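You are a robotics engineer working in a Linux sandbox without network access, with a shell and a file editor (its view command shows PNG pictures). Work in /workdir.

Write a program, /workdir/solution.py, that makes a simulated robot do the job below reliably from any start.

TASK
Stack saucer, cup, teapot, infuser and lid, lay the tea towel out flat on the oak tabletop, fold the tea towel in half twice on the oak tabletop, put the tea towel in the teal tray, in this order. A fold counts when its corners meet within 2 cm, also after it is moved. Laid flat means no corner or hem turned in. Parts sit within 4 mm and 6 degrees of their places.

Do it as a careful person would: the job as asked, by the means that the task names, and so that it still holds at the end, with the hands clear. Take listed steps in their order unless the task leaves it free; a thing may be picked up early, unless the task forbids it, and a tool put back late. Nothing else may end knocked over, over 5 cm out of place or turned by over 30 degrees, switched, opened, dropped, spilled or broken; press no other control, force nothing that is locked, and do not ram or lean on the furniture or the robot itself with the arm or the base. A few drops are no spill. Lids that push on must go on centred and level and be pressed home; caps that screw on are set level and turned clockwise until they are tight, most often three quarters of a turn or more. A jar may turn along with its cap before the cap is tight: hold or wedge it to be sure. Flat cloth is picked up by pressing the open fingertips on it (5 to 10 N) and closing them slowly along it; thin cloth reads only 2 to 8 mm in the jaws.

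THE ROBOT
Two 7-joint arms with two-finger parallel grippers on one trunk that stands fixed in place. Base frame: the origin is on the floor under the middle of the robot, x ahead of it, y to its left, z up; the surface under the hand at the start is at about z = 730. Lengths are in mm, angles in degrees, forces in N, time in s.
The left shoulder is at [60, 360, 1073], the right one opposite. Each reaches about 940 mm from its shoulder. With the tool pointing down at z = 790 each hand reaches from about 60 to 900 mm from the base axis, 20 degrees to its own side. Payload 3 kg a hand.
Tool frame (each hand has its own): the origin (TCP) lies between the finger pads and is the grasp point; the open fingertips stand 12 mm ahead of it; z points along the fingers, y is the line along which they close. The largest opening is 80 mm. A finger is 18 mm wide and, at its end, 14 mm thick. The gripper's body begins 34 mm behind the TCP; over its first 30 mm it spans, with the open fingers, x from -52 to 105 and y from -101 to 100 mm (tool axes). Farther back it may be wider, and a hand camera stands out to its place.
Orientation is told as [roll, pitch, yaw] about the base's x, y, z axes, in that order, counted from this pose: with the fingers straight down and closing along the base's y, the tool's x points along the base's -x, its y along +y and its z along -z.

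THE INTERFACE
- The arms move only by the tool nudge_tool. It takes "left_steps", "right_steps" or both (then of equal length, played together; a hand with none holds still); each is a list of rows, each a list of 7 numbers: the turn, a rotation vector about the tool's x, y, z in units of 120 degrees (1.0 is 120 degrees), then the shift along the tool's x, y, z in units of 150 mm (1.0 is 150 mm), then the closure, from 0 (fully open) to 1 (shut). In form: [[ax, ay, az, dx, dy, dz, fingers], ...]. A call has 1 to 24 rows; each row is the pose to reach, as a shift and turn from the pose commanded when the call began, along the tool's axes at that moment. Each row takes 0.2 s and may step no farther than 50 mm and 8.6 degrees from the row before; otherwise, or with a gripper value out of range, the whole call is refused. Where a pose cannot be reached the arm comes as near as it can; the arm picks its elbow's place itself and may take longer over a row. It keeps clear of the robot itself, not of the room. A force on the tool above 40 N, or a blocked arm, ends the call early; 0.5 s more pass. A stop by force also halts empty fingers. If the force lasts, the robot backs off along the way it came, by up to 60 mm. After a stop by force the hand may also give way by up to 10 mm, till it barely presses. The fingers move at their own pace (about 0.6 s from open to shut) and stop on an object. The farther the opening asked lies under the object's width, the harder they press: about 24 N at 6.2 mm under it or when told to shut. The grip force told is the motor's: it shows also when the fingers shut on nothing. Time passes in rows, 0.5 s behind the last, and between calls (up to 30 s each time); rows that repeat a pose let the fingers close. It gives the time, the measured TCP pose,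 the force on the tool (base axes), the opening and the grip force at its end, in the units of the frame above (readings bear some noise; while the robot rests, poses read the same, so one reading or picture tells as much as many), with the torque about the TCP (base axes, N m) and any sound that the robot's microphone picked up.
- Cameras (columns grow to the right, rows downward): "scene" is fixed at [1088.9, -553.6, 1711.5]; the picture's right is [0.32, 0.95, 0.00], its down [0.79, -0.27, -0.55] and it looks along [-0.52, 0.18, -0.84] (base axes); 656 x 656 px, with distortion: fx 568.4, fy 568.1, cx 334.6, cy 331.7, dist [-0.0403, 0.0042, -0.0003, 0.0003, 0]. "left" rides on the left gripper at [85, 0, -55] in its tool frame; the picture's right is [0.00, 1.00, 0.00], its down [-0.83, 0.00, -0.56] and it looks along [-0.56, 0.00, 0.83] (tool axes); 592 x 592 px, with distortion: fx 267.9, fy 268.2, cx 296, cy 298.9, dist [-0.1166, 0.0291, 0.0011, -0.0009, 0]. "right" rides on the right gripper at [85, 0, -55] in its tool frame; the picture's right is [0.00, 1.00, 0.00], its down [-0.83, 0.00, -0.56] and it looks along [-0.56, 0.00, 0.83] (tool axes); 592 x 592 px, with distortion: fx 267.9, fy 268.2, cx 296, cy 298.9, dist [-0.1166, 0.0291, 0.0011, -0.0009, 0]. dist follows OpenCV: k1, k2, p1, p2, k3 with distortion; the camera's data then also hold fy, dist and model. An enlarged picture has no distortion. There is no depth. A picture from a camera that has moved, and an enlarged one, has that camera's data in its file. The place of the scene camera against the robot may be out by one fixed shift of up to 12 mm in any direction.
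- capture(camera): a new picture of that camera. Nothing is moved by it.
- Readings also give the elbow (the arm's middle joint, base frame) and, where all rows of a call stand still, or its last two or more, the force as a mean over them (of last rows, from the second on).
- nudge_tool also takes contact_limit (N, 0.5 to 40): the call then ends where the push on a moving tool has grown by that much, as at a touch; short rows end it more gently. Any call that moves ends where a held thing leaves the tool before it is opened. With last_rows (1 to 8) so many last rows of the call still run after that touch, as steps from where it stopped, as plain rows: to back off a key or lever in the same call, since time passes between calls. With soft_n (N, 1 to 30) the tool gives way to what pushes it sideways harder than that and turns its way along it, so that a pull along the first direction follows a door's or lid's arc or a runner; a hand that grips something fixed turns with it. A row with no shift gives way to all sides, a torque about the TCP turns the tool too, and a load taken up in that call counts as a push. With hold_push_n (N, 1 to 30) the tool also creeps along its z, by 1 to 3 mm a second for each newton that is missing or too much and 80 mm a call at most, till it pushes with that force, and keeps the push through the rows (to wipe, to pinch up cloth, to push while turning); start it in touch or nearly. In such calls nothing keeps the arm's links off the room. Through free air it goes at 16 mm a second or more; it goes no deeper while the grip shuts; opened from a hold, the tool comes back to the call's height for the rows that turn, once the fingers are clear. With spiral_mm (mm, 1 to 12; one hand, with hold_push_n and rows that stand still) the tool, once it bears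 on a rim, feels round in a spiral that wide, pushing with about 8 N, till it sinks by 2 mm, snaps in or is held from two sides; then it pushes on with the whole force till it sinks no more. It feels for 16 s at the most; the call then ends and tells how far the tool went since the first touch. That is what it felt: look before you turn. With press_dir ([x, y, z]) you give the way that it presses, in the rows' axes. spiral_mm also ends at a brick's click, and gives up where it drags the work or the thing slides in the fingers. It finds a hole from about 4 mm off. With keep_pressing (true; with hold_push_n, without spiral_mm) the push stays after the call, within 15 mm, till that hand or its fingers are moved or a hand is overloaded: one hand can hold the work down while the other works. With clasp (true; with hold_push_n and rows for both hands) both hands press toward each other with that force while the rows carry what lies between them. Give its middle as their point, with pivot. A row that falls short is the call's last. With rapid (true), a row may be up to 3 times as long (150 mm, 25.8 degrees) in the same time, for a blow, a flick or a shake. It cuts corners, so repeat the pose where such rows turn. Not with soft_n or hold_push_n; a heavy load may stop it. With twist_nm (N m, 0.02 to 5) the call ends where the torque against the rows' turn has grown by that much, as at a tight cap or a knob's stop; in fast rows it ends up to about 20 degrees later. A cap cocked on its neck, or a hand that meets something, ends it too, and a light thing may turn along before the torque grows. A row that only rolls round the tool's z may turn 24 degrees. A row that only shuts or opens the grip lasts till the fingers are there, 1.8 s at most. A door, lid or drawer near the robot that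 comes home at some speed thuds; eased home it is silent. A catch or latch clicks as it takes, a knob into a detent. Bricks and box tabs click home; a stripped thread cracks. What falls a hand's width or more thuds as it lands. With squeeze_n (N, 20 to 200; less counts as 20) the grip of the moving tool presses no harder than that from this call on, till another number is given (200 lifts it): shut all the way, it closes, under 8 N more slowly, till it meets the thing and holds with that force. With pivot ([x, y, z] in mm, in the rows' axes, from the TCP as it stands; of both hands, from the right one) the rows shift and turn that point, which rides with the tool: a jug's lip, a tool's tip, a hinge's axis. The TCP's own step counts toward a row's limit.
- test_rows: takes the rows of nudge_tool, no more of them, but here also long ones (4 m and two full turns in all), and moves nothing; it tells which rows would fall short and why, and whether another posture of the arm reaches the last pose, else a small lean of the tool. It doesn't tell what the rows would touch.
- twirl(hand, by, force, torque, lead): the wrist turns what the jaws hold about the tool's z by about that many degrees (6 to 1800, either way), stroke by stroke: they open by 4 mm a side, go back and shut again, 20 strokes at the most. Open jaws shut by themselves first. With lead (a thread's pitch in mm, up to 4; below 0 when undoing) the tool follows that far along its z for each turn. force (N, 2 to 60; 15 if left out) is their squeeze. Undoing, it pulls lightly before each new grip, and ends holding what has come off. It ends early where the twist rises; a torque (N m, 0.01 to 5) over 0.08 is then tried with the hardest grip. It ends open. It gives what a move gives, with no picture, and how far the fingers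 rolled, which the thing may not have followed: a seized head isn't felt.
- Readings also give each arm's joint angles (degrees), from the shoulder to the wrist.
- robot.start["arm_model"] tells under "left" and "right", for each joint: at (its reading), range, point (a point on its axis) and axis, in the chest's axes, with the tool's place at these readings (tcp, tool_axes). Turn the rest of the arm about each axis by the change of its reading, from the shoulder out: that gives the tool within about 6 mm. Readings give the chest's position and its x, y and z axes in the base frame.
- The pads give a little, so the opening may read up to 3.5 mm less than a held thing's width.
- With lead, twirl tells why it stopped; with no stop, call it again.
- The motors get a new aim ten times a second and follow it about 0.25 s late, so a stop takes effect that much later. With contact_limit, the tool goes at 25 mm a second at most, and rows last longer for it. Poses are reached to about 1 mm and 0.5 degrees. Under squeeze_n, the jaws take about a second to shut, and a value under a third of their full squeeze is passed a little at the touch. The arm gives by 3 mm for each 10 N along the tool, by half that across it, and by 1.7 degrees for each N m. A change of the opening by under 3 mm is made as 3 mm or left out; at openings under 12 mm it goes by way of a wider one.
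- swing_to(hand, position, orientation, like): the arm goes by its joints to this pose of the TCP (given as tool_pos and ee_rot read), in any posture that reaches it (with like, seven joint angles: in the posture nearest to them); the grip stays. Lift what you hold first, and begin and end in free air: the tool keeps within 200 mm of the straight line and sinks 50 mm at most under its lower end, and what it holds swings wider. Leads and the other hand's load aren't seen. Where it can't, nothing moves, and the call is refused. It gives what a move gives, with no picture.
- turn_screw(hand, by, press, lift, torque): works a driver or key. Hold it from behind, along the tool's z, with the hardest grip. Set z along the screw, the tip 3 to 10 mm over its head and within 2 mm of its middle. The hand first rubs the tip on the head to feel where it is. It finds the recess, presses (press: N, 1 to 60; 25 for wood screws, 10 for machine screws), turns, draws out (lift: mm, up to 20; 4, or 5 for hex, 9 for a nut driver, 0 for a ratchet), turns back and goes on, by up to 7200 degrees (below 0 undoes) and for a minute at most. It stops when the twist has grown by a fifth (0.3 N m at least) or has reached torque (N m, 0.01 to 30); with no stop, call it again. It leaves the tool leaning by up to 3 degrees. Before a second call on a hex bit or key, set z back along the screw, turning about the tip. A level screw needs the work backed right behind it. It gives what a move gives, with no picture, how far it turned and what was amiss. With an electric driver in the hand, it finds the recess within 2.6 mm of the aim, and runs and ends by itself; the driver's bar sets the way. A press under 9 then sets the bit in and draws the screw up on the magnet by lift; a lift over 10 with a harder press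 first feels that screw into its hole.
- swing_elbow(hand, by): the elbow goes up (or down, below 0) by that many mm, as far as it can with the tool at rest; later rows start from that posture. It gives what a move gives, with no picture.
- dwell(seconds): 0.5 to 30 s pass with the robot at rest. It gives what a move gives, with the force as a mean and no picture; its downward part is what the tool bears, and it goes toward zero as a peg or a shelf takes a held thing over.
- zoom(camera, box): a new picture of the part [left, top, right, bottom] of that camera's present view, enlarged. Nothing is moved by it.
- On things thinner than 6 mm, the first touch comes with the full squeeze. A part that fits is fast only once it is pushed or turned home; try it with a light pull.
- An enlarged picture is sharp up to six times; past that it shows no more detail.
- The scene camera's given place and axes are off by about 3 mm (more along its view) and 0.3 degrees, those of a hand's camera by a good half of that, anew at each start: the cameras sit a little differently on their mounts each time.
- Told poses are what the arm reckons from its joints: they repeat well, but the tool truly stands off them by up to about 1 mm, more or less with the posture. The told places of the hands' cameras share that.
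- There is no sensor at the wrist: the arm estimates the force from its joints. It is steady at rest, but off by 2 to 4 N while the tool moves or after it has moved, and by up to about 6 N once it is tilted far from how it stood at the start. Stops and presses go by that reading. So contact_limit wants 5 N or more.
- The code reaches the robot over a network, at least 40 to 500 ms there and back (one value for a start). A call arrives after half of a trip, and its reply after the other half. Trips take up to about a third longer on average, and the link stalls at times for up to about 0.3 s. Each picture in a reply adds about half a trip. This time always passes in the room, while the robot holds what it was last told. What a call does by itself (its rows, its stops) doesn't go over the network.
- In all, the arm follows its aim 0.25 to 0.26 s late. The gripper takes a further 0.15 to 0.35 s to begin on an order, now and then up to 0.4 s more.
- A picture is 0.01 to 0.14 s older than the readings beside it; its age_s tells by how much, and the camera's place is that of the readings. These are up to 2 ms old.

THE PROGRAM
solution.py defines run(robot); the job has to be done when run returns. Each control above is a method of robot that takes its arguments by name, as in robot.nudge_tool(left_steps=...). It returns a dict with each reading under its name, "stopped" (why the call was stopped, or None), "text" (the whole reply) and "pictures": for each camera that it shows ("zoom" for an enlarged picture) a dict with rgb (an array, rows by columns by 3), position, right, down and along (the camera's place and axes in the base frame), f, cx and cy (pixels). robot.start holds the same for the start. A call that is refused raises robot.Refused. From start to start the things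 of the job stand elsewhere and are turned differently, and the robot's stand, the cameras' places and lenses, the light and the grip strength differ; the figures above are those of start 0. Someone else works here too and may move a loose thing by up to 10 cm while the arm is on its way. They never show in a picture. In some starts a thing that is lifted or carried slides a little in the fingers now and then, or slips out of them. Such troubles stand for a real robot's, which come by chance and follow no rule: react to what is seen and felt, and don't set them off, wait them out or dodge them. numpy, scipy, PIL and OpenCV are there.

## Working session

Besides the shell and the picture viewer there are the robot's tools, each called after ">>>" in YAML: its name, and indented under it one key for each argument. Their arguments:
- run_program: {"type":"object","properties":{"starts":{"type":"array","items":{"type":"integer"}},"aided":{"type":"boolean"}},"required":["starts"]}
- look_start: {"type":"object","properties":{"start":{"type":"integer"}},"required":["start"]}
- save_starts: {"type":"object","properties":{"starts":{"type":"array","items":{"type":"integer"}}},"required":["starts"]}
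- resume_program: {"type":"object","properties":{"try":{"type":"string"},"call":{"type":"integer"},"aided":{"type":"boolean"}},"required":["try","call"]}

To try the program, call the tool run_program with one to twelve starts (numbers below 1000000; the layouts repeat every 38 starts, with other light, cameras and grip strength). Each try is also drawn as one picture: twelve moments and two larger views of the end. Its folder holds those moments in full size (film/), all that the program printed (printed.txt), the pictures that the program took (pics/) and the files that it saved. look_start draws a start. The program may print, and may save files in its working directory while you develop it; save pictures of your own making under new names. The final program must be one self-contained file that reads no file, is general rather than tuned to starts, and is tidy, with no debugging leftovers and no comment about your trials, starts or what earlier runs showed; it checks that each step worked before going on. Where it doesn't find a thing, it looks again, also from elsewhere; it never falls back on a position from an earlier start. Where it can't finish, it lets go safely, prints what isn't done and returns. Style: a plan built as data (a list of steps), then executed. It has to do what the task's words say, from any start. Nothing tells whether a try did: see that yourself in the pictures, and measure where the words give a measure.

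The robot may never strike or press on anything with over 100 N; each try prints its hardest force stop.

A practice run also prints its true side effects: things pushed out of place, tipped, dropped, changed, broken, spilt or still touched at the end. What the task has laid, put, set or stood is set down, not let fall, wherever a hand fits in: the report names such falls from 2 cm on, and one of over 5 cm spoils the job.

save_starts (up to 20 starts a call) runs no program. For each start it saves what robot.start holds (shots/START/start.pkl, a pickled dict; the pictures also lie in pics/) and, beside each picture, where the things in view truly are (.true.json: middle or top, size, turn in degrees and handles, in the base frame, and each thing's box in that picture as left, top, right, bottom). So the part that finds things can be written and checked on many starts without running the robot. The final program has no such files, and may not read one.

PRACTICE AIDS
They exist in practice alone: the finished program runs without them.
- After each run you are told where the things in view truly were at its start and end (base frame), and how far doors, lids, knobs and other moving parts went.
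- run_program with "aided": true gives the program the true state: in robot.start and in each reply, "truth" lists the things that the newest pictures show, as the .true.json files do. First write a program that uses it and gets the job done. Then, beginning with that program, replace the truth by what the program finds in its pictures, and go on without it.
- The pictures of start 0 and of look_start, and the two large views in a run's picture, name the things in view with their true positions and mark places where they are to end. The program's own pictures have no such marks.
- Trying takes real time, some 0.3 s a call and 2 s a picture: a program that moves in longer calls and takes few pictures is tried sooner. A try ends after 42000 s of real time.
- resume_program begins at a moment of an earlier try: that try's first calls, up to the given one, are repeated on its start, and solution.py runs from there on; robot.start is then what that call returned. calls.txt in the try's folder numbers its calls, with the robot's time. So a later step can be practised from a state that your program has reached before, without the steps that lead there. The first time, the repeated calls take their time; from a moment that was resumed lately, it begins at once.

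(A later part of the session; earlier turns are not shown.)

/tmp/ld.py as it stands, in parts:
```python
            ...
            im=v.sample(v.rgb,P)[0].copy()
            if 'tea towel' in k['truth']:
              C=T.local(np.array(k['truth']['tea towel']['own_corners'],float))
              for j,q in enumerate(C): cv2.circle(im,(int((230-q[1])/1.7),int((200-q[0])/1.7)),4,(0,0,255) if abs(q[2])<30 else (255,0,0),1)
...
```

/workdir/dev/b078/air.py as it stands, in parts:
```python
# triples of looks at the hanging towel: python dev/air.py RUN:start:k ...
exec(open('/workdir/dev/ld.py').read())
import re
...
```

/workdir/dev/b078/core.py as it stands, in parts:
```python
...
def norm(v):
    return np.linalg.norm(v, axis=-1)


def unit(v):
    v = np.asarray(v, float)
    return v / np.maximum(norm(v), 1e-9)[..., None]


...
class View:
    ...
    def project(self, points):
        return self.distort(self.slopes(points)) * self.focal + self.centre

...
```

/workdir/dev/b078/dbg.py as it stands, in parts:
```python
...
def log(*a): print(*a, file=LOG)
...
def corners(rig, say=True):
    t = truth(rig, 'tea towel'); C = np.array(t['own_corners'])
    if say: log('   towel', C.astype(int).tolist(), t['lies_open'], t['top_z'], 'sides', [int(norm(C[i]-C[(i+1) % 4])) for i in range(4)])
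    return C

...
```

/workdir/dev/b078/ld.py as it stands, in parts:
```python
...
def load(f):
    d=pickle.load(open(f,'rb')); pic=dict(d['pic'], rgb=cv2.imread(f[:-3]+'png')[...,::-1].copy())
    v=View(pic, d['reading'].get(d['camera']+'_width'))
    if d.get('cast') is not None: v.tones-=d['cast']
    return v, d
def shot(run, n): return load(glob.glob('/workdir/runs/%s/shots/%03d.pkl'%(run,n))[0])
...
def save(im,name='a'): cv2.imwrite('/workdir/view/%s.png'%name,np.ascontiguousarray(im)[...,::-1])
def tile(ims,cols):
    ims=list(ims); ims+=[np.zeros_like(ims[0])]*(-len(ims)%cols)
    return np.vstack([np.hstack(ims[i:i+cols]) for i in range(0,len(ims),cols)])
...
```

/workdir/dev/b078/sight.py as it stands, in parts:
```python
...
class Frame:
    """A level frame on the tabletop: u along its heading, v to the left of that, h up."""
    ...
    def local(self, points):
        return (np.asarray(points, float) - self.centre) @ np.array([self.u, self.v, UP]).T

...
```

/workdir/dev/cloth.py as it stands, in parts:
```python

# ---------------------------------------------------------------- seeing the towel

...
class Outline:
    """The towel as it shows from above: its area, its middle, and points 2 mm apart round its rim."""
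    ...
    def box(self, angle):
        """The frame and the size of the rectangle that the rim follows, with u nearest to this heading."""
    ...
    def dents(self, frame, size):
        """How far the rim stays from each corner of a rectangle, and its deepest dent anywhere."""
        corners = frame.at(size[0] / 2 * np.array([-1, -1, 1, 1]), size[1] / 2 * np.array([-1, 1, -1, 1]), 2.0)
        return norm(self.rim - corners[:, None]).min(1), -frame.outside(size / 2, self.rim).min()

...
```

```bash
cd /workdir; cat dev/job.py; cat dev/ld.py; cat /tmp/full.py
```

```text
# ---------------------------------------------------------------- the workplace

RANKS = np.array([0, 1, 2, 3, 5, 7, 10, 15, 22, 32, 50, 80, 120, 200])


class Failed(Exception):
    """A step did not come out as it should."""


class Stuck(Failed):
    """The arms find no way to go on from where they are."""


class Lost(Failed):
    """A thing is nowhere on the table, so trying again is of no use."""


class Job:
    """The robot together with what it has found out about the table."""

    def __init__(self, robot):
        self.rig = Rig(robot)
        self.table = self.tray = self.tea_tray = None
        self.placings, self.homes, self.under = {}, {}, {}
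        self.towel = self.outline = self.crease = None
        self.cornered, self.rounds, self.respread, self.winding = set(), 0, 0, 0.0
        self.failures = []

    def holds(self, hand):
        return self.rig.gap[hand] < 13.0 and self.rig.width(hand) > 0.6

    def free_hands(self):
        return [hand for hand in HANDS if not self.holds(hand)]

    def posts(self, skip=()):
        """What stands on the table, as upright cylinders: x, y, radius, top."""
        posts = [(0.0, 0.0, 0.0, 0.0)]
        for part, placing in self.placings.items():
            if part not in skip:
                posts.append((*placing.foot[:2], part.radius, placing.foot[2] + part.height))
                posts += [(*(placing.foot + bearing(placing.handle) * r)[:2], 8.0, placing.foot[2] + h + 6.0)
                          for r, h in part.limbs]
        for frame, half, height in ((self.tray, TRAY_HALF, TRAY_RIM), (self.tea_tray, TEA_TRAY_HALF, TEA_TRAY_RIM)):
            if frame:
                rim = frame.grid(*half, half[0] / 8)
                posts += [(*p[:2], 6.0, TABLE_Z + height) for p in (*rim[0], *rim[-1], *rim[:, 0], *rim[:, -1])]
        return np.array(posts)

    def clearance(self, p, axes, gap, posts):
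        """How far the hand stays from the posts, from the table and from whatever lies beyond its far edge."""
        points = hand_points(p, axes, gap)
        beside = norm(points[:, None, :2] - posts[:, :2]) - posts[:, 2]
        room = min(np.maximum(beside, points[:, None, 2] - posts[:, 3]).min(),
                   points[-len(HAND_BODY):, 2].min() - TABLE_Z)
        return min(room, TABLE_HALF[0] - self.table.local(points)[:, 0].max()) if self.table else room

    def pose_cost(self, hand, p, axes, gap, posts):
        """The arm's strain in a pose plus a cost for coming near anything, the other arm included if it is busy."""
        cost = strain(hand, p, axes)
        if cost < IMPOSSIBLE:
            room = self.clearance(p, axes, gap, posts)
            cost += 10.0 * lacking(room, 25.0) + (room < 4.0) * IMPOSSIBLE
            arm = posed_balls(other(hand), *self.rig.aim[other(hand)])
            balls = posed_balls(hand, p, axes)
            cost += crowding(balls, arm if self.holds(other(hand)) else arm[-1:]) + column_cost(balls)
        return cost

    def turn_cost(self, hand, p, axes):
        """A small cost for the turn of the wrist that the way to a pose takes."""
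        here, now = self.rig.aim[hand]
        return abs(wrist_roll(hand, p, yaw_of(axes)) - wrist_roll(hand, here, yaw_of(now))) / 30.0

    def way(self, hand, p, axes, gap):
        """The poses of the lowest way to a pose that passes over everything."""
        here, now = self.rig.aim[hand]
        posts = self.posts()
        for floor in np.arange(TABLE_Z + 60.0, TABLE_Z + 330.0, 40.0):
            start, goal = ((at_height(q, max(q[2], floor)), r) for q, r in ((here, now), (p, axes)))
            poses = self.rig.route(hand, start, goal, gap, 8)
            if all(self.clearance(q, r, OPEN, posts) > 25.0 for q, r, _ in poses):
                break
        return [start, *self.rig.route(hand, start, goal, gap), (p, axes)]

    def legs_to(self, goals):
        """The legs that take empty hands to poses, given as {hand: (position, axes, gap)}."""
        ways = {hand: self.way(hand, *goal) for hand, goal in goals.items()}
        return [dict(zip(ways, poses), rows=0) for poses in zip(*ways.values())] + [{hand: () for hand in goals}]

    def go(self, goals):
        if not self.rig.play(self.legs_to(goals), persist=2):
            raise Stuck("the way of the " + " and the ".join(goals) + " hand was barred")

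    def go_to_best(self, options):
        """Takes a hand to the cheapest option (cost, hand, position, axes) that a dry run finds a way to."""
        options = sorted((option for option in options if option[0] < IMPOSSIBLE), key=lambda option: option[0])
        for rank in RANKS[RANKS < len(options)]:
            _, hand, p, axes = options[rank]
            self.park(other(hand))
            if self.rig.can(self.legs_to({hand: (p, axes, OPEN)})):
                self.go({hand: (p, axes, OPEN)})
                return hand
        raise Failed("no hand gets to where it could look from")

    def park(self, *hands):
        """Takes those of these hands that are free out of the way, and brings an elbow back that has drifted."""
        goals = {}
        for hand in self.free_hands():
            self.rig.unflip(hand)
        for hand in hands:
            angle = 50.0 if hand == "left" else -50.0
            p = at_height(SHOULDER[hand] + bearing(angle) * 350.0, 1090.0)
            if not self.holds(hand) and norm(self.rig.aim[hand][0] - p) > 20.0:
                goals[hand] = (p, tool_axes(angle), OPEN)
        for _ in range(3):
            if not goals or self.rig.can(self.legs_to(goals)):
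                break
            self.rig.raise_elbows(*HANDS)
            for hand in self.free_hands():
                self.back_away(hand)
        if goals:
            self.rig.play(self.legs_to(goals), persist=3)
        for hand, (p, axes, _) in goals.items():
            if norm(self.rig.aim[hand][0] - p) > 200.0:
                raise Stuck("the way of the %s hand was barred" % hand)
            if norm(self.rig.aim[hand][0] - p) > 5.0 or self.rig.twisted(hand):
                self.rig.swing(hand, p, axes, EASY_POSTURE)

    def back_away(self, hand):
        """Moves a hand a little, the way that takes its arm farthest from the other one."""
        rig, posts, options = self.rig, self.posts(), []
        (p, axes), arm = rig.aim[hand], posed_balls(other(hand), *self.rig.aim[other(hand)])
        room = min(self.clearance(p, axes, rig.gap[hand], posts) - 1.0, 20.0)
        for angle, far, up in product(np.arange(0.0, 360.0, 30.0), (70.0, 130.0), (0.0, 60.0, 140.0)):
            q = p + bearing(angle) * far + UP * up
            pose = (q, axes if far < 100.0 else leant_for_reach(hand, q, yaw_of(axes)))
            rows = [row[hand] for row in rig.samples([{hand: pose}], 30.0, 15.0)]
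            if all(self.clearance(*row, posts) > room for row in rows):
                options.append((strain(hand, *pose) - np.mean([arm_gap(posed_balls(hand, *row[:2]), arm) for row in rows]), pose))
        options.sort(key=lambda option: option[0])
        for rank in RANKS[RANKS < len(options)]:
            if rig.can([{hand: options[rank][1]}]):
                rig.move(hand, options[rank][1])
                return

    def look(self, target, distance):
        """A picture of a point from above, by the hand that gets there best."""
        posts, options = self.posts(), []
        for hand, yaw, lean in product(self.free_hands(), np.arange(0.0, 360.0, 20.0), (-17.0, -8.0, 0.0, 10.0, 20.0, 30.0)):
            axes = tool_axes(yaw, lean)
            p = target - axes @ (unit((-0.3, 0.0, 1.0)) * distance + CAMERA_AT)
            cost = self.pose_cost(hand, p, axes, OPEN, posts) + self.turn_cost(hand, p, axes) + (lean + 17.0) / 2
            options.append((cost + norm(p - self.rig.aim[hand][0]) / 60.0, hand, p, axes))
        return self.capture(self.go_to_best(options))

    def hover(self, target, distance, hands=HANDS, last=None):
        """Takes a hand over a point, so that its wrist can turn half round there, to about the yaw last."""
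        posts, options = self.posts(), []
        for hand, yaw, lean in product(hands, np.arange(0.0, 360.0, 15.0), (0.0, -12.0, 12.0, -24.0, 24.0)):
            pair = [tool_axes(yaw + half_turn, lean, azimuth(hand, target)) for half_turn in (180.0, 0.0)]
            p = target - pair[0][:, 2] * distance
            cost = sum(self.pose_cost(hand, p, axes, OPEN, posts) for axes in pair) + abs(lean)
            cost += self.turn_cost(hand, p, pair[0]) + (0.0 if last is None else abs(wrap(yaw - last)) / 10.0)
            options.append((cost + norm(p - self.rig.aim[hand][0]) / 60.0, hand, p, pair[0]))
        return self.go_to_best(options)

    def turn_half_round(self, hand):
        """Two looks half a turn apart cancel how the camera sits on its mount."""
        p, axes = self.rig.aim[hand]
        roll = np.copysign(90.0, wrist_roll(hand, p, yaw_of(axes)))
        self.rig.move(hand, (p, axes @ turn(UP, roll)), (p, axes @ turn(UP, 2 * roll)), (), swing=20.0)

    def capture(self, camera):
        """A picture in white light; a camera's first one of the tabletop tells its colour cast."""
        view = self.rig.capture(camera)
        if self.table and camera not in self.rig.cast:
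            cast = colour_cast(view, self.table)
            if cast is not None:
                self.rig.cast[camera] = cast
                view.tones -= cast
        return view


def see_tray(job):
    """Finds the teal tray again, since it may have been moved."""
    views = []
    for place in (job.tray.centre, job.table.at(-60.0, -220.0), job.table.at(60.0, -240.0)):
        views.append(job.look(place, 400.0))
        tray = find_tray(views, job.table, tealness, TRAY_HALF, TRAY_RIM)
        if tray:
            note('tray seen', tray, job.tray)
            job.tray = tray
            return
    raise Failed("the teal tray was not found")


def survey(job):
    """Finds the table, the trays and the tea things."""
    rig = job.rig
    views = [rig.view(camera, picture) for camera, picture in rig.robot.start["pictures"].items()]
    job.table = job.table or find_table(views)
    if job.table is None:
        job.park(*HANDS)
        views += [rig.capture("scene")] + [job.look(np.array([520.0, y, TABLE_Z]), 420.0) for y in (-250.0, 250.0)]
        job.table = find_table(views)
    if job.table is None:
        raise Failed("the table was not found")
    views = [job.look(job.table.at(-60.0, v), 400.0) for v in (-220.0, 240.0)]
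    job.table = find_table(views + [rig.view("scene", rig.robot.start["pictures"]["scene"])]) or job.table
    for u, v in ((40.0, 280.0), (-60.0, 0.0), (-150.0, 300.0), (60.0, -240.0)):
        views.append(job.look(job.table.at(u, v), 370.0))
        job.tray = find_tray(views, job.table, tealness, TRAY_HALF, TRAY_RIM)
        job.tea_tray = find_tray(views, job.table, brownness, TEA_TRAY_HALF, TEA_TRAY_RIM)
        job.placings = search_parts(views, PARTS, job.table)
        if job.tray and job.tea_tray and len(job.placings) == len(PARTS):
            break
    else:
        raise Failed("a tray or one of the tea things was not found")
    for part in (CUP, TEAPOT):
        job.placings[part].handle = handle_heading(views, part, job.placings[part])
    job.capture("scene")
    job.towel = job.table.at(-60.0, 0.0)
import sys, pickle, glob, json, os
_src=''.join(open('/workdir/dev/%s.py'%m).read() for m in ('core','sight','tea','job','stack','cloth','towel') if os.path.exists('/workdir/dev/%s.py'%m))
def note(*a): pass
exec(compile(_src,'lib','exec'))
def load(f):
    d=pickle.load(open(f,'rb')); pic=dict(d['pic'], rgb=cv2.imread(f[:-3]+'png')[...,::-1].copy())
    v=View(pic, d['reading'].get(d['camera']+'_width'))
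    if d.get('cast') is not None: v.tones-=d['cast']
    return v, d
def shot(run, n): return load(glob.glob('/workdir/runs/%s/shots/%03d.pkl'%(run,n))[0])
def sample(view, P):
    v,seen=view.sample(view.rgb,P); return (v*np.where(seen,1,0.4)[...,None]).astype(np.uint8)
def start(n):
    s=pickle.load(open('/workdir/shots/%d/start.pkl'%n,'rb')); T={}
    for c in ('scene','left','right'):
        d=json.load(open('/workdir/shots/%d/pics/000_%s.true.json'%(n,c)))
        for t in (d if isinstance(d,list) else d['things']): T[t['name']]=t
    return s,T
def save(im,name='a'): cv2.imwrite('/workdir/view/%s.png'%name,np.ascontiguousarray(im)[...,::-1])
def tile(ims,cols):
    ims=list(ims); ims+=[np.zeros_like(ims[0])]*(-len(ims)%cols)
    return np.vstack([np.hstack(ims[i:i+cols]) for i in range(0,len(ims),cols)])
def r1(v): return np.round(np.asarray(v, float), 1).tolist()
def overlay(v,part,pl,size=300):
    c=v.project(pl.at(part.height*0.6)); half=v.focal[0]/norm(pl.at(part.height*0.6)-v.origin)*(part.radius*1.25+12); k=size/2/half
    im=cv2.warpAffine(v.rgb,np.array([[k,0,size/2-k*c[0]],[0,k,size/2-k*c[1]]]),(size,size),flags=cv2.INTER_CUBIC)
    S=spokes(pl.axis,48)
    for r,h,w,wt,lo,hi in part.rims:
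        P=pl.at(h)+S*r; s=v.origin-P; e=np.degrees(np.arctan2(s@pl.axis,(s*S).sum(-1)))
        for p in (v.project(P)[(e>lo)&(e<hi)]-c)*k+size/2: cv2.circle(im,(int(p[0]*8),int(p[1]*8)),6,(255,0,0),-1,cv2.LINE_AA,3)
    return im
NAMES=dict(saucer='blue-rimmed saucer',cup='wide teacup',teapot='little teapot',infuser='tea infuser',lid='teapot lid')
def true_placing(T,part):
    t=T[NAMES[part.name]]; c=np.array(t['centre'],float)
    if part is CUP: c-=14*bearing(t['yaw'])
    return Placing(c-UP*part.height/2,UP,t['yaw'])
import sys,cv2,numpy as np
cols,size,run=int(sys.argv[1]),int(sys.argv[2]),sys.argv[3]; ims=[]
for n in sys.argv[4:]:
    im=cv2.resize(cv2.imread('/workdir/runs/%s/shots/%03d.png'%(run,int(n))),(size,size),interpolation=cv2.INTER_AREA); cv2.putText(im,n,(4,16),0,0.5,(0,0,255),1); ims.append(im)
ims+=[np.zeros_like(ims[0])]*(-len(ims)%cols)
cv2.imwrite('/workdir/view/a.png',np.vstack([np.hstack(ims[i:i+cols]) for i in range(0,len(ims),cols)]))
```

```bash
cd /workdir; cat > /tmp/st.py <<'EOF'
exec(open('/workdir/dev/ld.py').read())
S=[('081_start620',49),('086_start649',261),('086_start652',340),('086_start653',418),('086_start658',430),('086_start661',352),('086_start665',262),('086_start665',438),('086_start667',330),('086_start670',306),('091_start652',43)]
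ims=[]
for run,n in S:
    v,d=shot(run,n); C=np.array(d['truth']['tea towel']['own_corners'],float)
    im=cv2.resize(v.rgb,(330,330),interpolation=cv2.INTER_AREA); k=330/v.rgb.shape[0]
    for i,c in enumerate(C): cv2.circle(im,tuple(int(x) for x in v.project(c)*k),2,(255,0,0),-1)
    cv2.putText(im,'%s %d sp%d el%d'%(run[-3:],n,max(norm(a-b) for a in C for b in C),np.degrees(np.arcsin(unit(v.origin-C.mean(0))[2]))),(4,16),0,0.5,(0,0,255),1); ims.append(im)
save(tile(ims,4))
EOF
python /tmp/st.py
```

```text
(no output)
```

View /workdir/view/a.png

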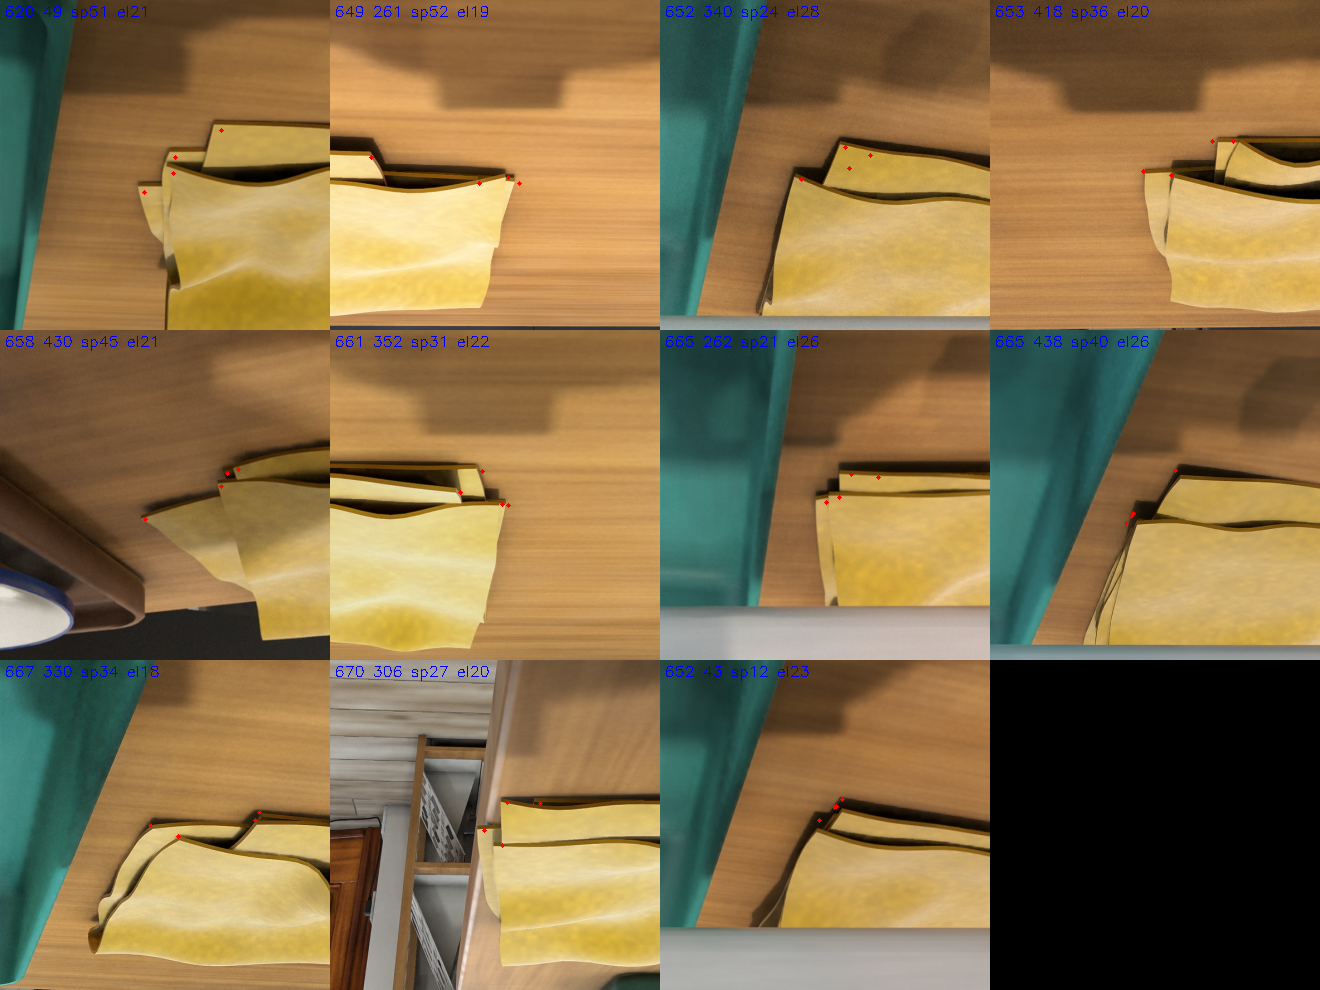

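```bash
cd /workdir; cat > /tmp/pk.py <<'EOF'
exec(open('/workdir/dev/ld.py').read())
import re
def packets(pats):
    for f in sorted(sum((glob.glob('/workdir/runs/%s/log.txt'%p) for p in pats),[])):
        L=open(f).read().split('\n'); caps=[]
        for l in L:
            m=re.match(r'#(\d+) capture (left|right)',l)
            if m: caps.append(int(m[1]))
            if re.search(r'> towel outline',l): last=caps[-2:]
            m=re.search(r'> (fold|tray) .*?\[(1[2-6]\d\.\d), ([12]\d\d\.\d)\] \[',l)
            if m and (m[1]=='tray' or not prev_tray): yield f.split('/')[3],last,m[1]
            if m: prev_tray=m[1]=='tray'
            if '> STEP' in l or '> ends' in l or l.startswith('#1 '): prev_tray=False
def analyse(run,ns):
    views,ds=zip(*[shot(run,n) for n in ns]); T=ds[-1]['truth']; t=T['tea towel']; C=np.array(t['own_corners'],float)
    tab=T['oak tabletop']; table=Frame(tab.get('top',tab.get('centre')),tab['yaw']+90)
    o=Outline(views,table); frame,size=min((o.box(table.angle+a) for a in (0.,90.)),key=lambda x:x[1][0])
    m=frame.local(C.mean(0)); su,sv=np.sign(m[:2]); return views,o,frame,size,C,su,sv
if __name__=='__main__':
    out=[]
    for run,ns,kind in packets(sys.argv[1:]):
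        if kind=='tray': continue
        try: views,o,frame,size,C,su,sv=analyse(run,ns)
        except Exception as e: print(run,e); continue
        R=frame.local(o.rim)[:,:2]*(su,sv); Lc=frame.local(C)[:,:2]*(su,sv)
        def ext(axis,lo,hi):
            b=(R[:,1-axis]>lo)&(R[:,1-axis]<hi); return np.ptp(R[b,axis]) if b.sum()>4 else 0
        h=size/2; corners,deep=o.dents(frame,size)
        ends=R[R[:,0]>0]; open_end=ends[:,0].max()
        out.append((max(norm(a-b) for a in C for b in C),'%s sp%2d (%2d,%2d) | size %d %d Whem %d Wmid %d Wcr %d Lopen %d Lfold %d corners %d deep %d area %.2f'%(run[:3]+run[-4:],max(norm(a-b) for a in C for b in C),*np.ptp(Lc,axis=0),*size,ext(0,h[1]-35,h[1]+30),ext(0,-20,20),ext(0,-h[1]-30,35-h[1]),ext(1,h[0]-35,h[0]+30),ext(1,-h[0]-30,35-h[0]),corners.max(),deep,o.area/(139*200))))
    for _,s in sorted(out): print(s)
EOF
python /tmp/pk.py '069*' '07*' '08*' '091*'
```

```text
Traceback (most recent call last):
  File "/tmp/pk.py", line 21, in <module>
    for run,ns,kind in packets(sys.argv[1:]):
                       ~~~~~~~^^^^^^^^^^^^^^
  File "/tmp/pk.py", line 11, in packets
    if m and (m[1]=='tray' or not prev_tray): yield f.split('/')[3],last,m[1]
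                                                                    ^^^^
UnboundLocalError: cannot access local variable 'last' where it is not associated with a value
```

```bash
cd /workdir; sed -i 's/L=open(f).read().split(.\\n.); caps=\[\]/&; last=None; prev_tray=False/; s/if m and (m\[1\]==.tray. or not prev_tray): yield/if m and last and (m[1]=="tray" or not prev_tray): yield/' /tmp/pk.py; grep -m3 "> towel" runs/072_start608/log.txt; grep -m2 "> towel" runs/069_start570/log.txt;  python /tmp/pk.py '069*' '07*' '08*' '091*'
```

```text
(no output)
```

```bash
cd /workdir; grep -B9 -m2 "> fold " runs/072_start608/log.txt | cut -c1-170 | tail -10; python - <<'EOF'
import pickle
d=pickle.load(open(sorted(__import__('glob').glob('/workdir/runs/072_start608/shots/*.pkl'))[-1],'rb')); print(d['truth']['oak tabletop'])
EOF
```

```text
#401 nudge_tool L[1] [467.6, -374.1, 753.0] [-18.1, -23.4, -56.7] F[2.35, 0.49, -1.22] w23.8/0 R[1] [543.8, -509.5, 758.7] [17.1, -8.6, 118.6] F[0.01, 0.14, -0.02] w23.6/
#402 nudge_tool L[6] [506.5, -351.6, 840.6] [0.5, -20.7, -60.6] F[0.5, 0.6, -1.1] w23.8/0 R[6] [585.5, -488.1, 845.5] [-0.1, -9.2, 120.1] F[-0.4, 0.8, -0.7] w23.6/0 t=718
#404 nudge_tool L[21] [524.4, 508.7, 1016.1] [-6.0, -1.7, 17.7] F[0.5, -0.2, -0.7] w79.7/0 q[-1,-7,-18,136,5,50,-4] t=723.8 real=3  hardest press of base, trunk or arm so
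#405 nudge_tool L[7] [288.2, 630.3, 1088.1] [0.1, 0.1, 49.7] F[1.9, -1.1, -2.1] w79.7/0 q[-24,-39,-23,150,-15,68,13] t=725.8 real=1  hardest press of base, trunk or arm s
#407 nudge_tool R[9] [460.1, -470.1, 1090.0] [-0.1, 0.3, 119.8] F[-1.1, 0.5, -0.2] w79.6/0 q[-12,-24,-3,141,-2,63,-134] t=728.3 real=1  hardest press of base, trunk or ar
#408 capture right real=2 
#409 nudge_tool R[11] [460.1, -470.3, 1089.9] [0.2, -0.1, -60.2] F[-2.2, -1.0, 0.3] w79.6/0 q[-40,-26,23,140,11,64,36] t=731.3 real=2  hardest press of base, trunk or arm
#410 capture right real=2 
   > TRUE[[-109,-189,3],[-110,-188,2],[-97,-184,1],[-104,-187,4]] 0.27 outline(27% sure 1.00)
   > fold [-100.7, -72.2, 2.0] [-100.9, -72.5, 0.0] 31.85 [143.9, 201.8] [8.0, 5.0, 5.6, 4.6] 4.81 1.04 201.64 TRUE[[-109,-189,3],[-110,-188,2],[-97,-184,1],[-104,-187,4]
{'name': 'oak tabletop', 'top': [561.0, -400.0, 730.0], 'size': [820.0, 552.0], 'yaw': -90.0}
```

```bash
cd /workdir; sed -i "s/re.search(r'> towel outline',l)/re.search(r'> (towel|TRUE.*) outline',l)/" /tmp/pk.py;  python /tmp/pk.py '069*' '07*' '08*' '091*'
```

```text
072t609 sp12 (12, 6) | size 143 198 Whem 144 Wmid 143 Wcr 147 Lopen 197 Lfold 203 corners 6 deep 4 area 1.02
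091t652 sp12 (12, 5) | size 140 201 Whem 145 Wmid 142 Wcr 128 Lopen 204 Lfold 200 corners 12 deep 10 area 0.99
072t609 sp13 (11, 8) | size 143 203 Whem 145 Wmid 144 Wcr 144 Lopen 205 Lfold 206 corners 5 deep 3 area 1.05
072t608 sp13 (13, 3) | size 143 201 Whem 142 Wmid 144 Wcr 144 Lopen 202 Lfold 205 corners 7 deep 5 area 1.03
073t620 sp14 (12,10) | size 143 198 Whem 145 Wmid 144 Wcr 143 Lopen 202 Lfold 202 corners 6 deep 4 area 1.02
072t609 sp15 (14, 7) | size 148 199 Whem 151 Wmid 148 Wcr 148 Lopen 197 Lfold 200 corners 7 deep 5 area 1.05
072t609 sp15 (14, 8) | size 151 199 Whem 154 Wmid 152 Wcr 148 Lopen 196 Lfold 201 corners 7 deep 5 area 1.07
072t611 sp15 (14, 3) | size 145 202 Whem 145 Wmid 145 Wcr 142 Lopen 204 Lfold 203 corners 6 deep 4 area 1.05
072t608 sp15 (14, 4) | size 142 200 Whem 141 Wmid 143 Wcr 143 Lopen 201 Lfold 203 corners 4 deep 3 area 1.02
072t634 sp15 (15, 3) | size 145 200 Whem 145 Wmid 147 Wcr 144 Lopen 200 Lfold 202 corners 6 deep 4 area 1.04
072t640 sp16 (15, 7) | size 145 203 Whem 147 Wmid 147 Wcr 145 Lopen 205 Lfold 204 corners 7 deep 4 area 1.06
075t620 sp16 (16, 2) | size 144 195 Whem 147 Wmid 146 Wcr 139 Lopen 201 Lfold 193 corners 9 deep 6 area 1.00
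074t620 sp17 (16,11) | size 148 200 Whem 148 Wmid 150 Wcr 144 Lopen 201 Lfold 201 corners 8 deep 5 area 1.05
069t577 sp17 (16, 7) | size 142 202 Whem 144 Wmid 142 Wcr 142 Lopen 202 Lfold 203 corners 6 deep 4 area 1.03
069t579 sp17 (15, 8) | size 140 200 Whem 139 Wmid 142 Wcr 143 Lopen 202 Lfold 202 corners 5 deep 3 area 1.01
072t640 sp17 (14, 9) | size 148 200 Whem 154 Wmid 150 Wcr 146 Lopen 205 Lfold 198 corners 6 deep 4 area 1.07
069t577 sp17 (14, 4) | size 142 201 Whem 139 Wmid 142 Wcr 143 Lopen 200 Lfold 204 corners 8 deep 5 area 1.02
072t640 sp18 (15, 8) | size 147 201 Whem 154 Wmid 149 Wcr 146 Lopen 205 Lfold 199 corners 7 deep 4 area 1.07
069t571 sp18 (16, 7) | size 144 205 Whem 144 Wmid 146 Wcr 146 Lopen 208 Lfold 206 corners 8 deep 5 area 1.07
072t640 sp18 (16, 8) | size 146 203 Whem 150 Wmid 148 Wcr 145 Lopen 204 Lfold 203 corners 9 deep 6 area 1.07
072t634 sp18 (17, 5) | size 143 200 Whem 145 Wmid 145 Wcr 142 Lopen 200 Lfold 202 corners 6 deep 4 area 1.03
072t640 sp18 (14,11) | size 148 205 Whem 149 Wmid 149 Wcr 145 Lopen 206 Lfold 203 corners 10 deep 7 area 1.07
072t620 sp19 (14,13) | size 148 204 Whem 151 Wmid 149 Wcr 144 Lopen 208 Lfold 200 corners 12 deep 8 area 1.07
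069t573 sp20 (16,10) | size 143 205 Whem 143 Wmid 145 Wcr 143 Lopen 208 Lfold 206 corners 7 deep 5 area 1.05
072t611 sp20 (18,10) | size 148 203 Whem 151 Wmid 150 Wcr 145 Lopen 205 Lfold 202 corners 10 deep 6 area 1.07
069t596 sp20 (19, 5) | size 143 198 Whem 144 Wmid 144 Wcr 142 Lopen 202 Lfold 205 corners 4 deep 3 area 1.03
072t611 sp20 (18,10) | size 149 202 Whem 152 Wmid 150 Wcr 147 Lopen 202 Lfold 204 corners 10 deep 7 area 1.08
072t640 sp21 (16,12) | size 148 204 Whem 149 Wmid 149 Wcr 147 Lopen 205 Lfold 204 corners 8 deep 6 area 1.08
072t640 sp21 (17,11) | size 148 204 Whem 149 Wmid 150 Wcr 147 Lopen 205 Lfold 204 corners 9 deep 6 area 1.08
069t582 sp21 (20, 9) | size 143 202 Whem 144 Wmid 145 Wcr 145 Lopen 206 Lfold 203 corners 4 deep 2 area 1.05
086t665 sp21 (17,16) | size 145 201 Whem 145 Wmid 148 Wcr 143 Lopen 203 Lfold 202 corners 8 deep 6 area 1.04
069t573 sp22 (20, 6) | size 145 203 Whem 145 Wmid 147 Wcr 143 Lopen 205 Lfold 202 corners 6 deep 4 area 1.05
072t610 sp22 (20,12) | size 146 201 Whem 154 Wmid 149 Wcr 144 Lopen 207 Lfold 199 corners 9 deep 6 area 1.06
072t610 sp22 (19,11) | size 146 202 Whem 154 Wmid 150 Wcr 144 Lopen 207 Lfold 199 corners 9 deep 6 area 1.07
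069t579 sp23 (17,21) | size 145 201 Whem 144 Wmid 148 Wcr 140 Lopen 213 Lfold 199 corners 15 deep 12 area 1.04
072t610 sp23 (19,12) | size 147 201 Whem 154 Wmid 150 Wcr 145 Lopen 207 Lfold 198 corners 9 deep 7 area 1.07
072t615 sp23 (23, 7) | size 142 201 Whem 142 Wmid 144 Wcr 142 Lopen 202 Lfold 205 corners 5 deep 4 area 1.03
079t620 sp24 (23, 9) | size 149 193 Whem 154 Wmid 152 Wcr 145 Lopen 201 Lfold 192 corners 6 deep 4 area 1.04
072t610 sp24 (20,12) | size 148 201 Whem 154 Wmid 150 Wcr 145 Lopen 206 Lfold 198 corners 9 deep 7 area 1.07
086t652 sp24 (19,17) | size 148 204 Whem 148 Wmid 152 Wcr 144 Lopen 210 Lfold 198 corners 10 deep 7 area 1.07
086t670 sp27 (22,17) | size 148 200 Whem 155 Wmid 151 Wcr 145 Lopen 200 Lfold 199 corners 10 deep 6 area 1.06
069t577 sp28 (27,12) | size 145 200 Whem 150 Wmid 147 Wcr 144 Lopen 202 Lfold 200 corners 7 deep 4 area 1.05
069t596 sp29 (27, 8) | size 143 203 Whem 145 Wmid 144 Wcr 143 Lopen 205 Lfold 205 corners 8 deep 6 area 1.04
072t617 sp29 (25,26) | size 145 204 Whem 148 Wmid 146 Wcr 145 Lopen 210 Lfold 200 corners 10 deep 7 area 1.06
072t617 sp30 (25,21) | size 145 204 Whem 145 Wmid 147 Wcr 144 Lopen 206 Lfold 202 corners 8 deep 5 area 1.06
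072t617 sp30 (26,26) | size 146 204 Whem 148 Wmid 147 Wcr 145 Lopen 209 Lfold 201 corners 11 deep 8 area 1.06
072t623 sp31 (25,17) | size 145 206 Whem 145 Wmid 147 Wcr 144 Lopen 211 Lfold 204 corners 11 deep 8 area 1.06
086t661 sp31 (27,13) | size 152 200 Whem 159 Wmid 154 Wcr 145 Lopen 202 Lfold 199 corners 12 deep 8 area 1.08
072t623 sp33 (28,17) | size 145 204 Whem 147 Wmid 142 Wcr 145 Lopen 211 Lfold 200 corners 9 deep 6 area 1.05
072t623 sp33 (29,17) | size 146 203 Whem 148 Wmid 145 Wcr 145 Lopen 211 Lfold 199 corners 9 deep 6 area 1.06
072t623 sp33 (29,17) | size 146 204 Whem 148 Wmid 145 Wcr 145 Lopen 211 Lfold 200 corners 9 deep 7 area 1.06
086t667 sp34 (19,31) | size 147 209 Whem 148 Wmid 148 Wcr 143 Lopen 213 Lfold 206 corners 17 deep 16 area 1.08
086t653 sp36 (25,26) | size 150 206 Whem 154 Wmid 151 Wcr 130 Lopen 207 Lfold 201 corners 18 deep 16 area 1.06
082t620 sp40 (37,16) | size 141 196 Whem 156 Wmid 140 Wcr 138 Lopen 202 Lfold 193 corners 21 deep 17 area 0.98
086t665 sp40 (40, 7) | size 155 198 Whem 163 Wmid 157 Wcr 149 Lopen 203 Lfold 195 corners 8 deep 5 area 1.10
072t617 sp41 (37,17) | size 144 206 Whem 150 Wmid 146 Wcr 145 Lopen 204 Lfold 204 corners 9 deep 6 area 1.07
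072t617 sp42 (38,18) | size 148 203 Whem 155 Wmid 145 Wcr 145 Lopen 203 Lfold 199 corners 12 deep 9 area 1.06
072t617 sp42 (38,19) | size 147 203 Whem 153 Wmid 145 Wcr 145 Lopen 199 Lfold 201 corners 12 deep 8 area 1.06
072t617 sp43 (39,17) | size 148 203 Whem 154 Wmid 147 Wcr 145 Lopen 201 Lfold 199 corners 11 deep 8 area 1.07
072t617 sp43 (39,18) | size 146 205 Whem 152 Wmid 148 Wcr 146 Lopen 203 Lfold 204 corners 7 deep 5 area 1.08
086t658 sp45 (29,35) | size 147 208 Whem 146 Wmid 150 Wcr 140 Lopen 225 Lfold 196 corners 22 deep 18 area 1.05
081t620 sp51 (46,22) | size 148 202 Whem 157 Wmid 153 Wcr 132 Lopen 201 Lfold 202 corners 15 deep 11 area 1.04
086t649 sp52 (29,43) | size 156 209 Whem 142 Wmid 159 Wcr 148 Lopen 215 Lfold 206 corners 24 deep 20 area 1.14
072t634 sp54 (42,34) | size 156 201 Whem 161 Wmid 158 Wcr 149 Lopen 203 Lfold 199 corners 20 deep 17 area 1.10
072t615 sp114 (88,93) | size 154 204 Whem 144 Wmid 187 Wcr 151 Lopen 190 Lfold 205 corners 30 deep 32 area 1.14
084t620 sp184 (102,153) | size 163 207 Whem 133 Wmid 179 Wcr 170 Lopen 156 Lfold 209 corners 41 deep 34 area 1.16
```

```bash
cd /workdir; cat > /tmp/pk2.py <<'EOF'
exec(open('/tmp/pk.py').read().split("if __name__")[0])
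seen=set()
for run,ns,kind in packets(sys.argv[1:]):
    try: views,o,frame,size,C,su,sv=analyse(run,ns)
    except Exception as e: continue
    Lc=frame.local(C)*(su,sv,1); b=int(np.argmin(Lc[:,2]+0.02*Lc[:,0])); seq=[b^1,(b^1)^3,b^3,b]
    out=Lc[seq,0]-(-size[0]/2); lat=Lc[seq,1]-size[1]/2; sp=max(norm(a-b) for a in C for b in C)
    key=(run,kind,int(sp/3))
    if sp>31 or key in seen: continue
    seen.add(key)
    print('%s %s sp%2d OA IA IB OB'%(run[:3]+run[-4:],kind,sp),np.round(out).astype(int),'lat',np.round(lat).astype(int),'z',Lc[seq,2].astype(int))
EOF
python /tmp/pk2.py '069*' '07*' '091*' | tr -s ' '
```

```text
069t571 fold sp18 OA IA IB OB [135 139 132 122] lat [-6 -6 -5 1] z [6 5 3 1]
069t571 tray sp14 OA IA IB OB [137 141 136 129] lat [-3 -5 -3 2] z [10 9 7 5]
069t573 fold sp20 OA IA IB OB [139 140 129 124] lat [ -6 -10 -7 1] z [5 3 4 1]
069t573 tray sp12 OA IA IB OB [137 141 133 131] lat [-2 -9 -9 -5] z [11 11 9 5]
069t573 fold sp22 OA IA IB OB [139 141 137 120] lat [-3 -6 -4 1] z [9 1 1 1]
069t573 tray sp17 OA IA IB OB [136 146 145 130] lat [-6 -6 -4 2] z [13 6 5 5]
069t577 fold sp28 OA IA IB OB [145 134 117 139] lat [ -4 0 1 -11] z [ 3 16 3 1]
069t577 fold sp17 OA IA IB OB [138 140 135 124] lat [ -5 -9 -10 -2] z [3 2 1 1]
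069t577 tray sp12 OA IA IB OB [139 141 138 130] lat [-4 -7 -7 1] z [8 7 6 5]
069t579 fold sp17 OA IA IB OB [138 138 135 123] lat [ 0 -8 -5 1] z [4 2 2 1]
069t579 tray sp10 OA IA IB OB [139 140 139 130] lat [-2 -7 -7 -4] z [9 7 6 5]
069t579 fold sp23 OA IA IB OB [142 145 141 128] lat [-10 -14 7 1] z [5 3 1 1]
069t582 fold sp21 OA IA IB OB [140 138 135 119] lat [ -5 -12 -10 -2] z [8 6 5 1]
069t582 tray sp18 OA IA IB OB [145 145 142 130] lat [-6 -6 -5 2] z [12 10 9 5]
069t596 fold sp29 OA IA IB OB [139 135 123 111] lat [-9 -9 -8 0] z [5 4 1 1]
069t596 tray sp16 OA IA IB OB [129 143 142 127] lat [-5 -4 -6 -2] z [11 7 5 5]
069t596 fold sp20 OA IA IB OB [139 138 122 119] lat [-1 -6 -6 -2] z [3 2 2 1]
072t608 fold sp13 OA IA IB OB [135 141 141 128] lat [-5 -6 -8 -4] z [4 3 2 1]
072t608 tray sp12 OA IA IB OB [139 140 139 130] lat [-6 -2 -3 1] z [9 7 5 5]
072t608 fold sp15 OA IA IB OB [140 136 136 125] lat [ 1 -3 -3 0] z [6 2 1 1]
072t609 fold sp13 OA IA IB OB [140 143 139 131] lat [ -3 -12 -10 -5] z [6 3 2 1]
072t609 tray sp14 OA IA IB OB [139 141 139 127] lat [-3 -7 -6 0] z [11 6 5 5]
072t609 fold sp15 OA IA IB OB [138 149 147 134] lat [ -3 -8 -11 -7] z [5 3 1 1]
072t610 fold sp22 OA IA IB OB [134 137 152 132] lat [ 5 -5 -8 -2] z [7 8 1 1]
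072t610 fold sp24 OA IA IB OB [130 136 151 131] lat [ 3 -7 -10 -4] z [7 9 1 1]
072t611 fold sp15 OA IA IB OB [140 145 141 130] lat [-6 -8 -9 -6] z [5 3 1 1]
072t611 tray sp14 OA IA IB OB [138 143 140 129] lat [-2 -2 -2 -1] z [10 8 6 5]
072t611 fold sp20 OA IA IB OB [140 146 149 131] lat [ -4 -14 -13 -6] z [4 5 3 1]
072t615 fold sp23 OA IA IB OB [138 140 117 130] lat [-1 -4 -9 -6] z [5 1 3 1]
072t615 tray sp15 OA IA IB OB [136 135 122 121] lat [-2 -2 -5 1] z [9 5 7 5]
072t617 fold sp30 OA IA IB OB [137 144 143 118] lat [ -4 -9 -14 -25] z [10 3 1 1]
072t617 fold sp29 OA IA IB OB [128 144 144 119] lat [ 2 -9 -13 -24] z [9 3 1 1]
072t620 fold sp19 OA IA IB OB [132 145 146 131] lat [ 0 -11 -13 -10] z [2 2 1 1]
072t634 fold sp15 OA IA IB OB [130 145 141 130] lat [ 0 -3 -4 -2] z [6 3 2 1]
072t634 fold sp18 OA IA IB OB [132 143 141 125] lat [-8 -3 -6 -4] z [16 2 1 1]
072t634 tray sp19 OA IA IB OB [126 138 138 122] lat [-9 -4 -8 -5] z [16 2 1 1]
072t640 fold sp18 OA IA IB OB [134 142 140 126] lat [ -3 -11 -11 -3] z [3 2 1 1]
072t640 fold sp17 OA IA IB OB [136 148 147 133] lat [ -3 -11 -10 -1] z [5 3 1 1]
072t640 tray sp10 OA IA IB OB [137 142 141 133] lat [-3 -5 -8 -5] z [13 6 5 5]
072t640 fold sp21 OA IA IB OB [130 146 148 138] lat [ 0 -4 -12 -5] z [5 4 5 2]
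073t620 fold sp14 OA IA IB OB [128 140 136 130] lat [ 1 -5 -10 -5] z [5 2 1 1]
074t620 fold sp17 OA IA IB OB [134 145 142 128] lat [ -1 -7 -13 -4] z [4 2 1 1]
075t620 fold sp16 OA IA IB OB [124 141 138 130] lat [ 2 -1 -1 1] z [5 3 1 1]
079t620 fold sp24 OA IA IB OB [124 148 145 130] lat [ 4 -2 -6 1] z [4 2 1 1]
091t652 fold sp12 OA IA IB OB [132 144 136 132] lat [-3 -8 -7 -9] z [6 4 3 1]
```

```bash
cd /workdir; for d in runs/086*; do echo "== $d $(( $(echo $d | sed 's/.*start//') % 38 ))"; grep -E "> (STEP|FAILED)" $d/log.txt | sed -E 's/ +> //; s/STEP (find|lay|fold the tea towel in half|trials|fold 2)[^0-9]*([0-9]+)\.[0-9]+ ([0-9]+)/[\1 \2]/; s/\[fold the tea towel in half/[F1/; s/FAILED (lay the tea towel out flat|fold the tea towel in half|fold 2|trials) //; s/the towel//; s/ [0-9]+\.[0-9]+$//' | grep -v "^\[find" | tr '\n' ' '; echo; done
```

```text
== runs/086_start649 3
[lay 25] [F1 181] [trials 240] [fold 2 392] 's edges do not meet [lay 473]  did not open on the table [lay 724] [F1 900] 's edges do not meet [lay 954] 
== runs/086_start652 6
[lay 25] [F1 182] [trials 232] [fold 2 538] [lay 648] 's next corner did not show [lay 785] [F1 907] [trials 956] [fold 2 956] 's edges do not meet [lay 1015] 
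== runs/086_start653 7
[lay 27] [F1 177] 's edges do not meet [lay 232] the hanging corner was not gripped [lay 324] [F1 435] [trials 485] [fold 2 664] 's edges do not meet [lay 758] the hanging corner was not gripped [lay 815] the hanging corner was not gripped [lay 850] the hanging corner was not gripped [lay 951] 
== runs/086_start655 9
[lay 50] [F1 235] [trials 301] [fold 2 552] 's edges do not meet [lay 627] [F1 790] 's edges do not meet [lay 856] [F1 1012] 's edges do not meet [lay 1085] 
== runs/086_start658 12
[lay 21]  did not open on the table [lay 266] [F1 377] [trials 433] [fold 2 765] 's edges do not meet [lay 873] 
== runs/086_start661 15
[lay 26]  slipped out of the fingers [lay 215] [F1 331] [trials 387] [fold 2 533] 's edges do not meet [lay 621] the hanging corner was not gripped [lay 702] [F1 832] 's edges do not meet [lay 894] 
== runs/086_start662 16
[lay 27] 's next corner did not show [lay 129] 's next corner did not show [lay 184] 's next corner did not show [lay 240]  slipped out of the fingers [lay 329] a corner or hem of  is turned in [lay 545] [F1 608] 's edges do not meet [lay 662]  was not gripped [lay 685]  did not hang open [lay 876] 
== runs/086_start665 19
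[lay 28] [F1 225] [trials 285] [fold 2 441] [lay 528] [F1 717] [trials 772] [fold 2 772] 's edges do not meet [lay 858] 's next corner did not show [lay 1059] 
== runs/086_start667 21
[lay 26] [F1 235] [trials 295] [fold 2 556] 's edges do not meet [lay 656]  did not open on the table [lay 906] 
== runs/086_start670 24
[lay 19] [F1 189] [trials 250] [fold 2 483] [lay 549] the hanging towel was not seen [lay 620] a corner or hem of  is turned in [lay 846]  did not open on the table [lay 910] 
== runs/086_start674 28
[lay 27] [F1 185] 's edges do not meet [lay 236] a corner or hem of  is turned in [lay 406] [F1 493] 's edges do not meet [lay 546]  was not gripped [lay 568] [F1 697] 's edges do not meet [lay 748] [F1 904] 's edges do not meet [lay 959] 
== runs/086_start681 35
[lay 25] 's next corner did not show [lay 101] [F1 207] 's edges do not meet [lay 255]  did not hang open [lay 423]  did not open on the table [lay 656] [F1 801] 's edges do not meet [lay 855] 
```

```bash
cd /workdir; mkdir -p dev/b092; cp dev/{cloth,fold,towel,job,core,main,hooks}.py dev/b092/; cat /tmp/sub.py; grep -n "PLEAT" dev/*.py | grep -v "^dev/[ex][0-9]\|_061\|oldfold" | cut -c1-150; grep -n "def miss" -A14 dev/poses.py | cut -c1-220
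```

```text
def sub(f, old, new):
    s=open('/workdir/dev/'+f).read(); assert s.count(old)==1,(f,old,s.count(old)); open('/workdir/dev/'+f,'w').write(s.replace(old,new))
def cut(f, a, b, new):
    s=open('/workdir/dev/'+f).read(); i=s.index(a); j=s.index(b,i) if b else len(s); open('/workdir/dev/'+f,'w').write(s[:i]+new+s[j:])
dev/cloth.py:210:PLEAT = Grip(9.0, 76.0, 18.0, 12.5, (0.0,))
dev/cloth.py:211:DOUBLE_PLEAT = replace(PLEAT, least=3.5)
dev/fold.py:21:    if not pinch(job, poses, PLEAT):
dev/fold.py:30:    rig, grip = job.rig, DOUBLE_PLEAT
dev/fold.py:32:    if not pinch(job, {first: poses[first]}, PLEAT):
dev/fold.py:116:        for cost, poses in press_pairs(job, dict(zip(HANDS, order)), PLEAT.gap):
dev/fold.py:136:            reachable(job, sorted(pinches, key=lambda option: option[0])[:3], PLEAT.gap)
dev/fold.py:186:    poses = reachable(job, line_options(job, ends), PLEAT.gap)
dev/fold.py:187:    job.go(above(poses, PLEAT.gap))
14:def miss(job, what, angle=None):
15-    C = np.array(truth(job.rig, 'tea towel')['own_corners'], float)
16-    if START >= 0 and 'scene' in job.rig.robot.start['pictures'] and 'Mock' not in str(type(job.rig.robot)):
17-        x, y = np.clip(View(job.rig.robot.start['pictures']['scene']).project(np.array(truth(job.rig, 'tea towel')['centre'], float)), 85, 570)
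18-        job.rig.call('zoom', camera='scene', box=[int(x - 80), int(y - 80), int(x + 80), int(y + 80)])
19-    if angle is None: angle = job.table.angle if job.crease is None else job.crease
20-    L = Frame(C.mean(0), angle).local(C); f = lambda v: str(np.round(v).astype(int).tolist()).replace(' ', '')
21-    D = [norm(C[i] - C[j]) for i, j in ((0, 3), (1, 2), (0, 1), (3, 2), (0, 2), (1, 3))]
22-    log('   > MISS', what, f(L), 'f1', f(D[:2]), 'max', int(max(D)), 'top', int(truth(job.rig, 'tea towel').get('top_z', 0) - 730), 'w', [job.rig.width(h) for h in HANDS if job.holds(h)], 't', job.rig.reading['time_s'
```

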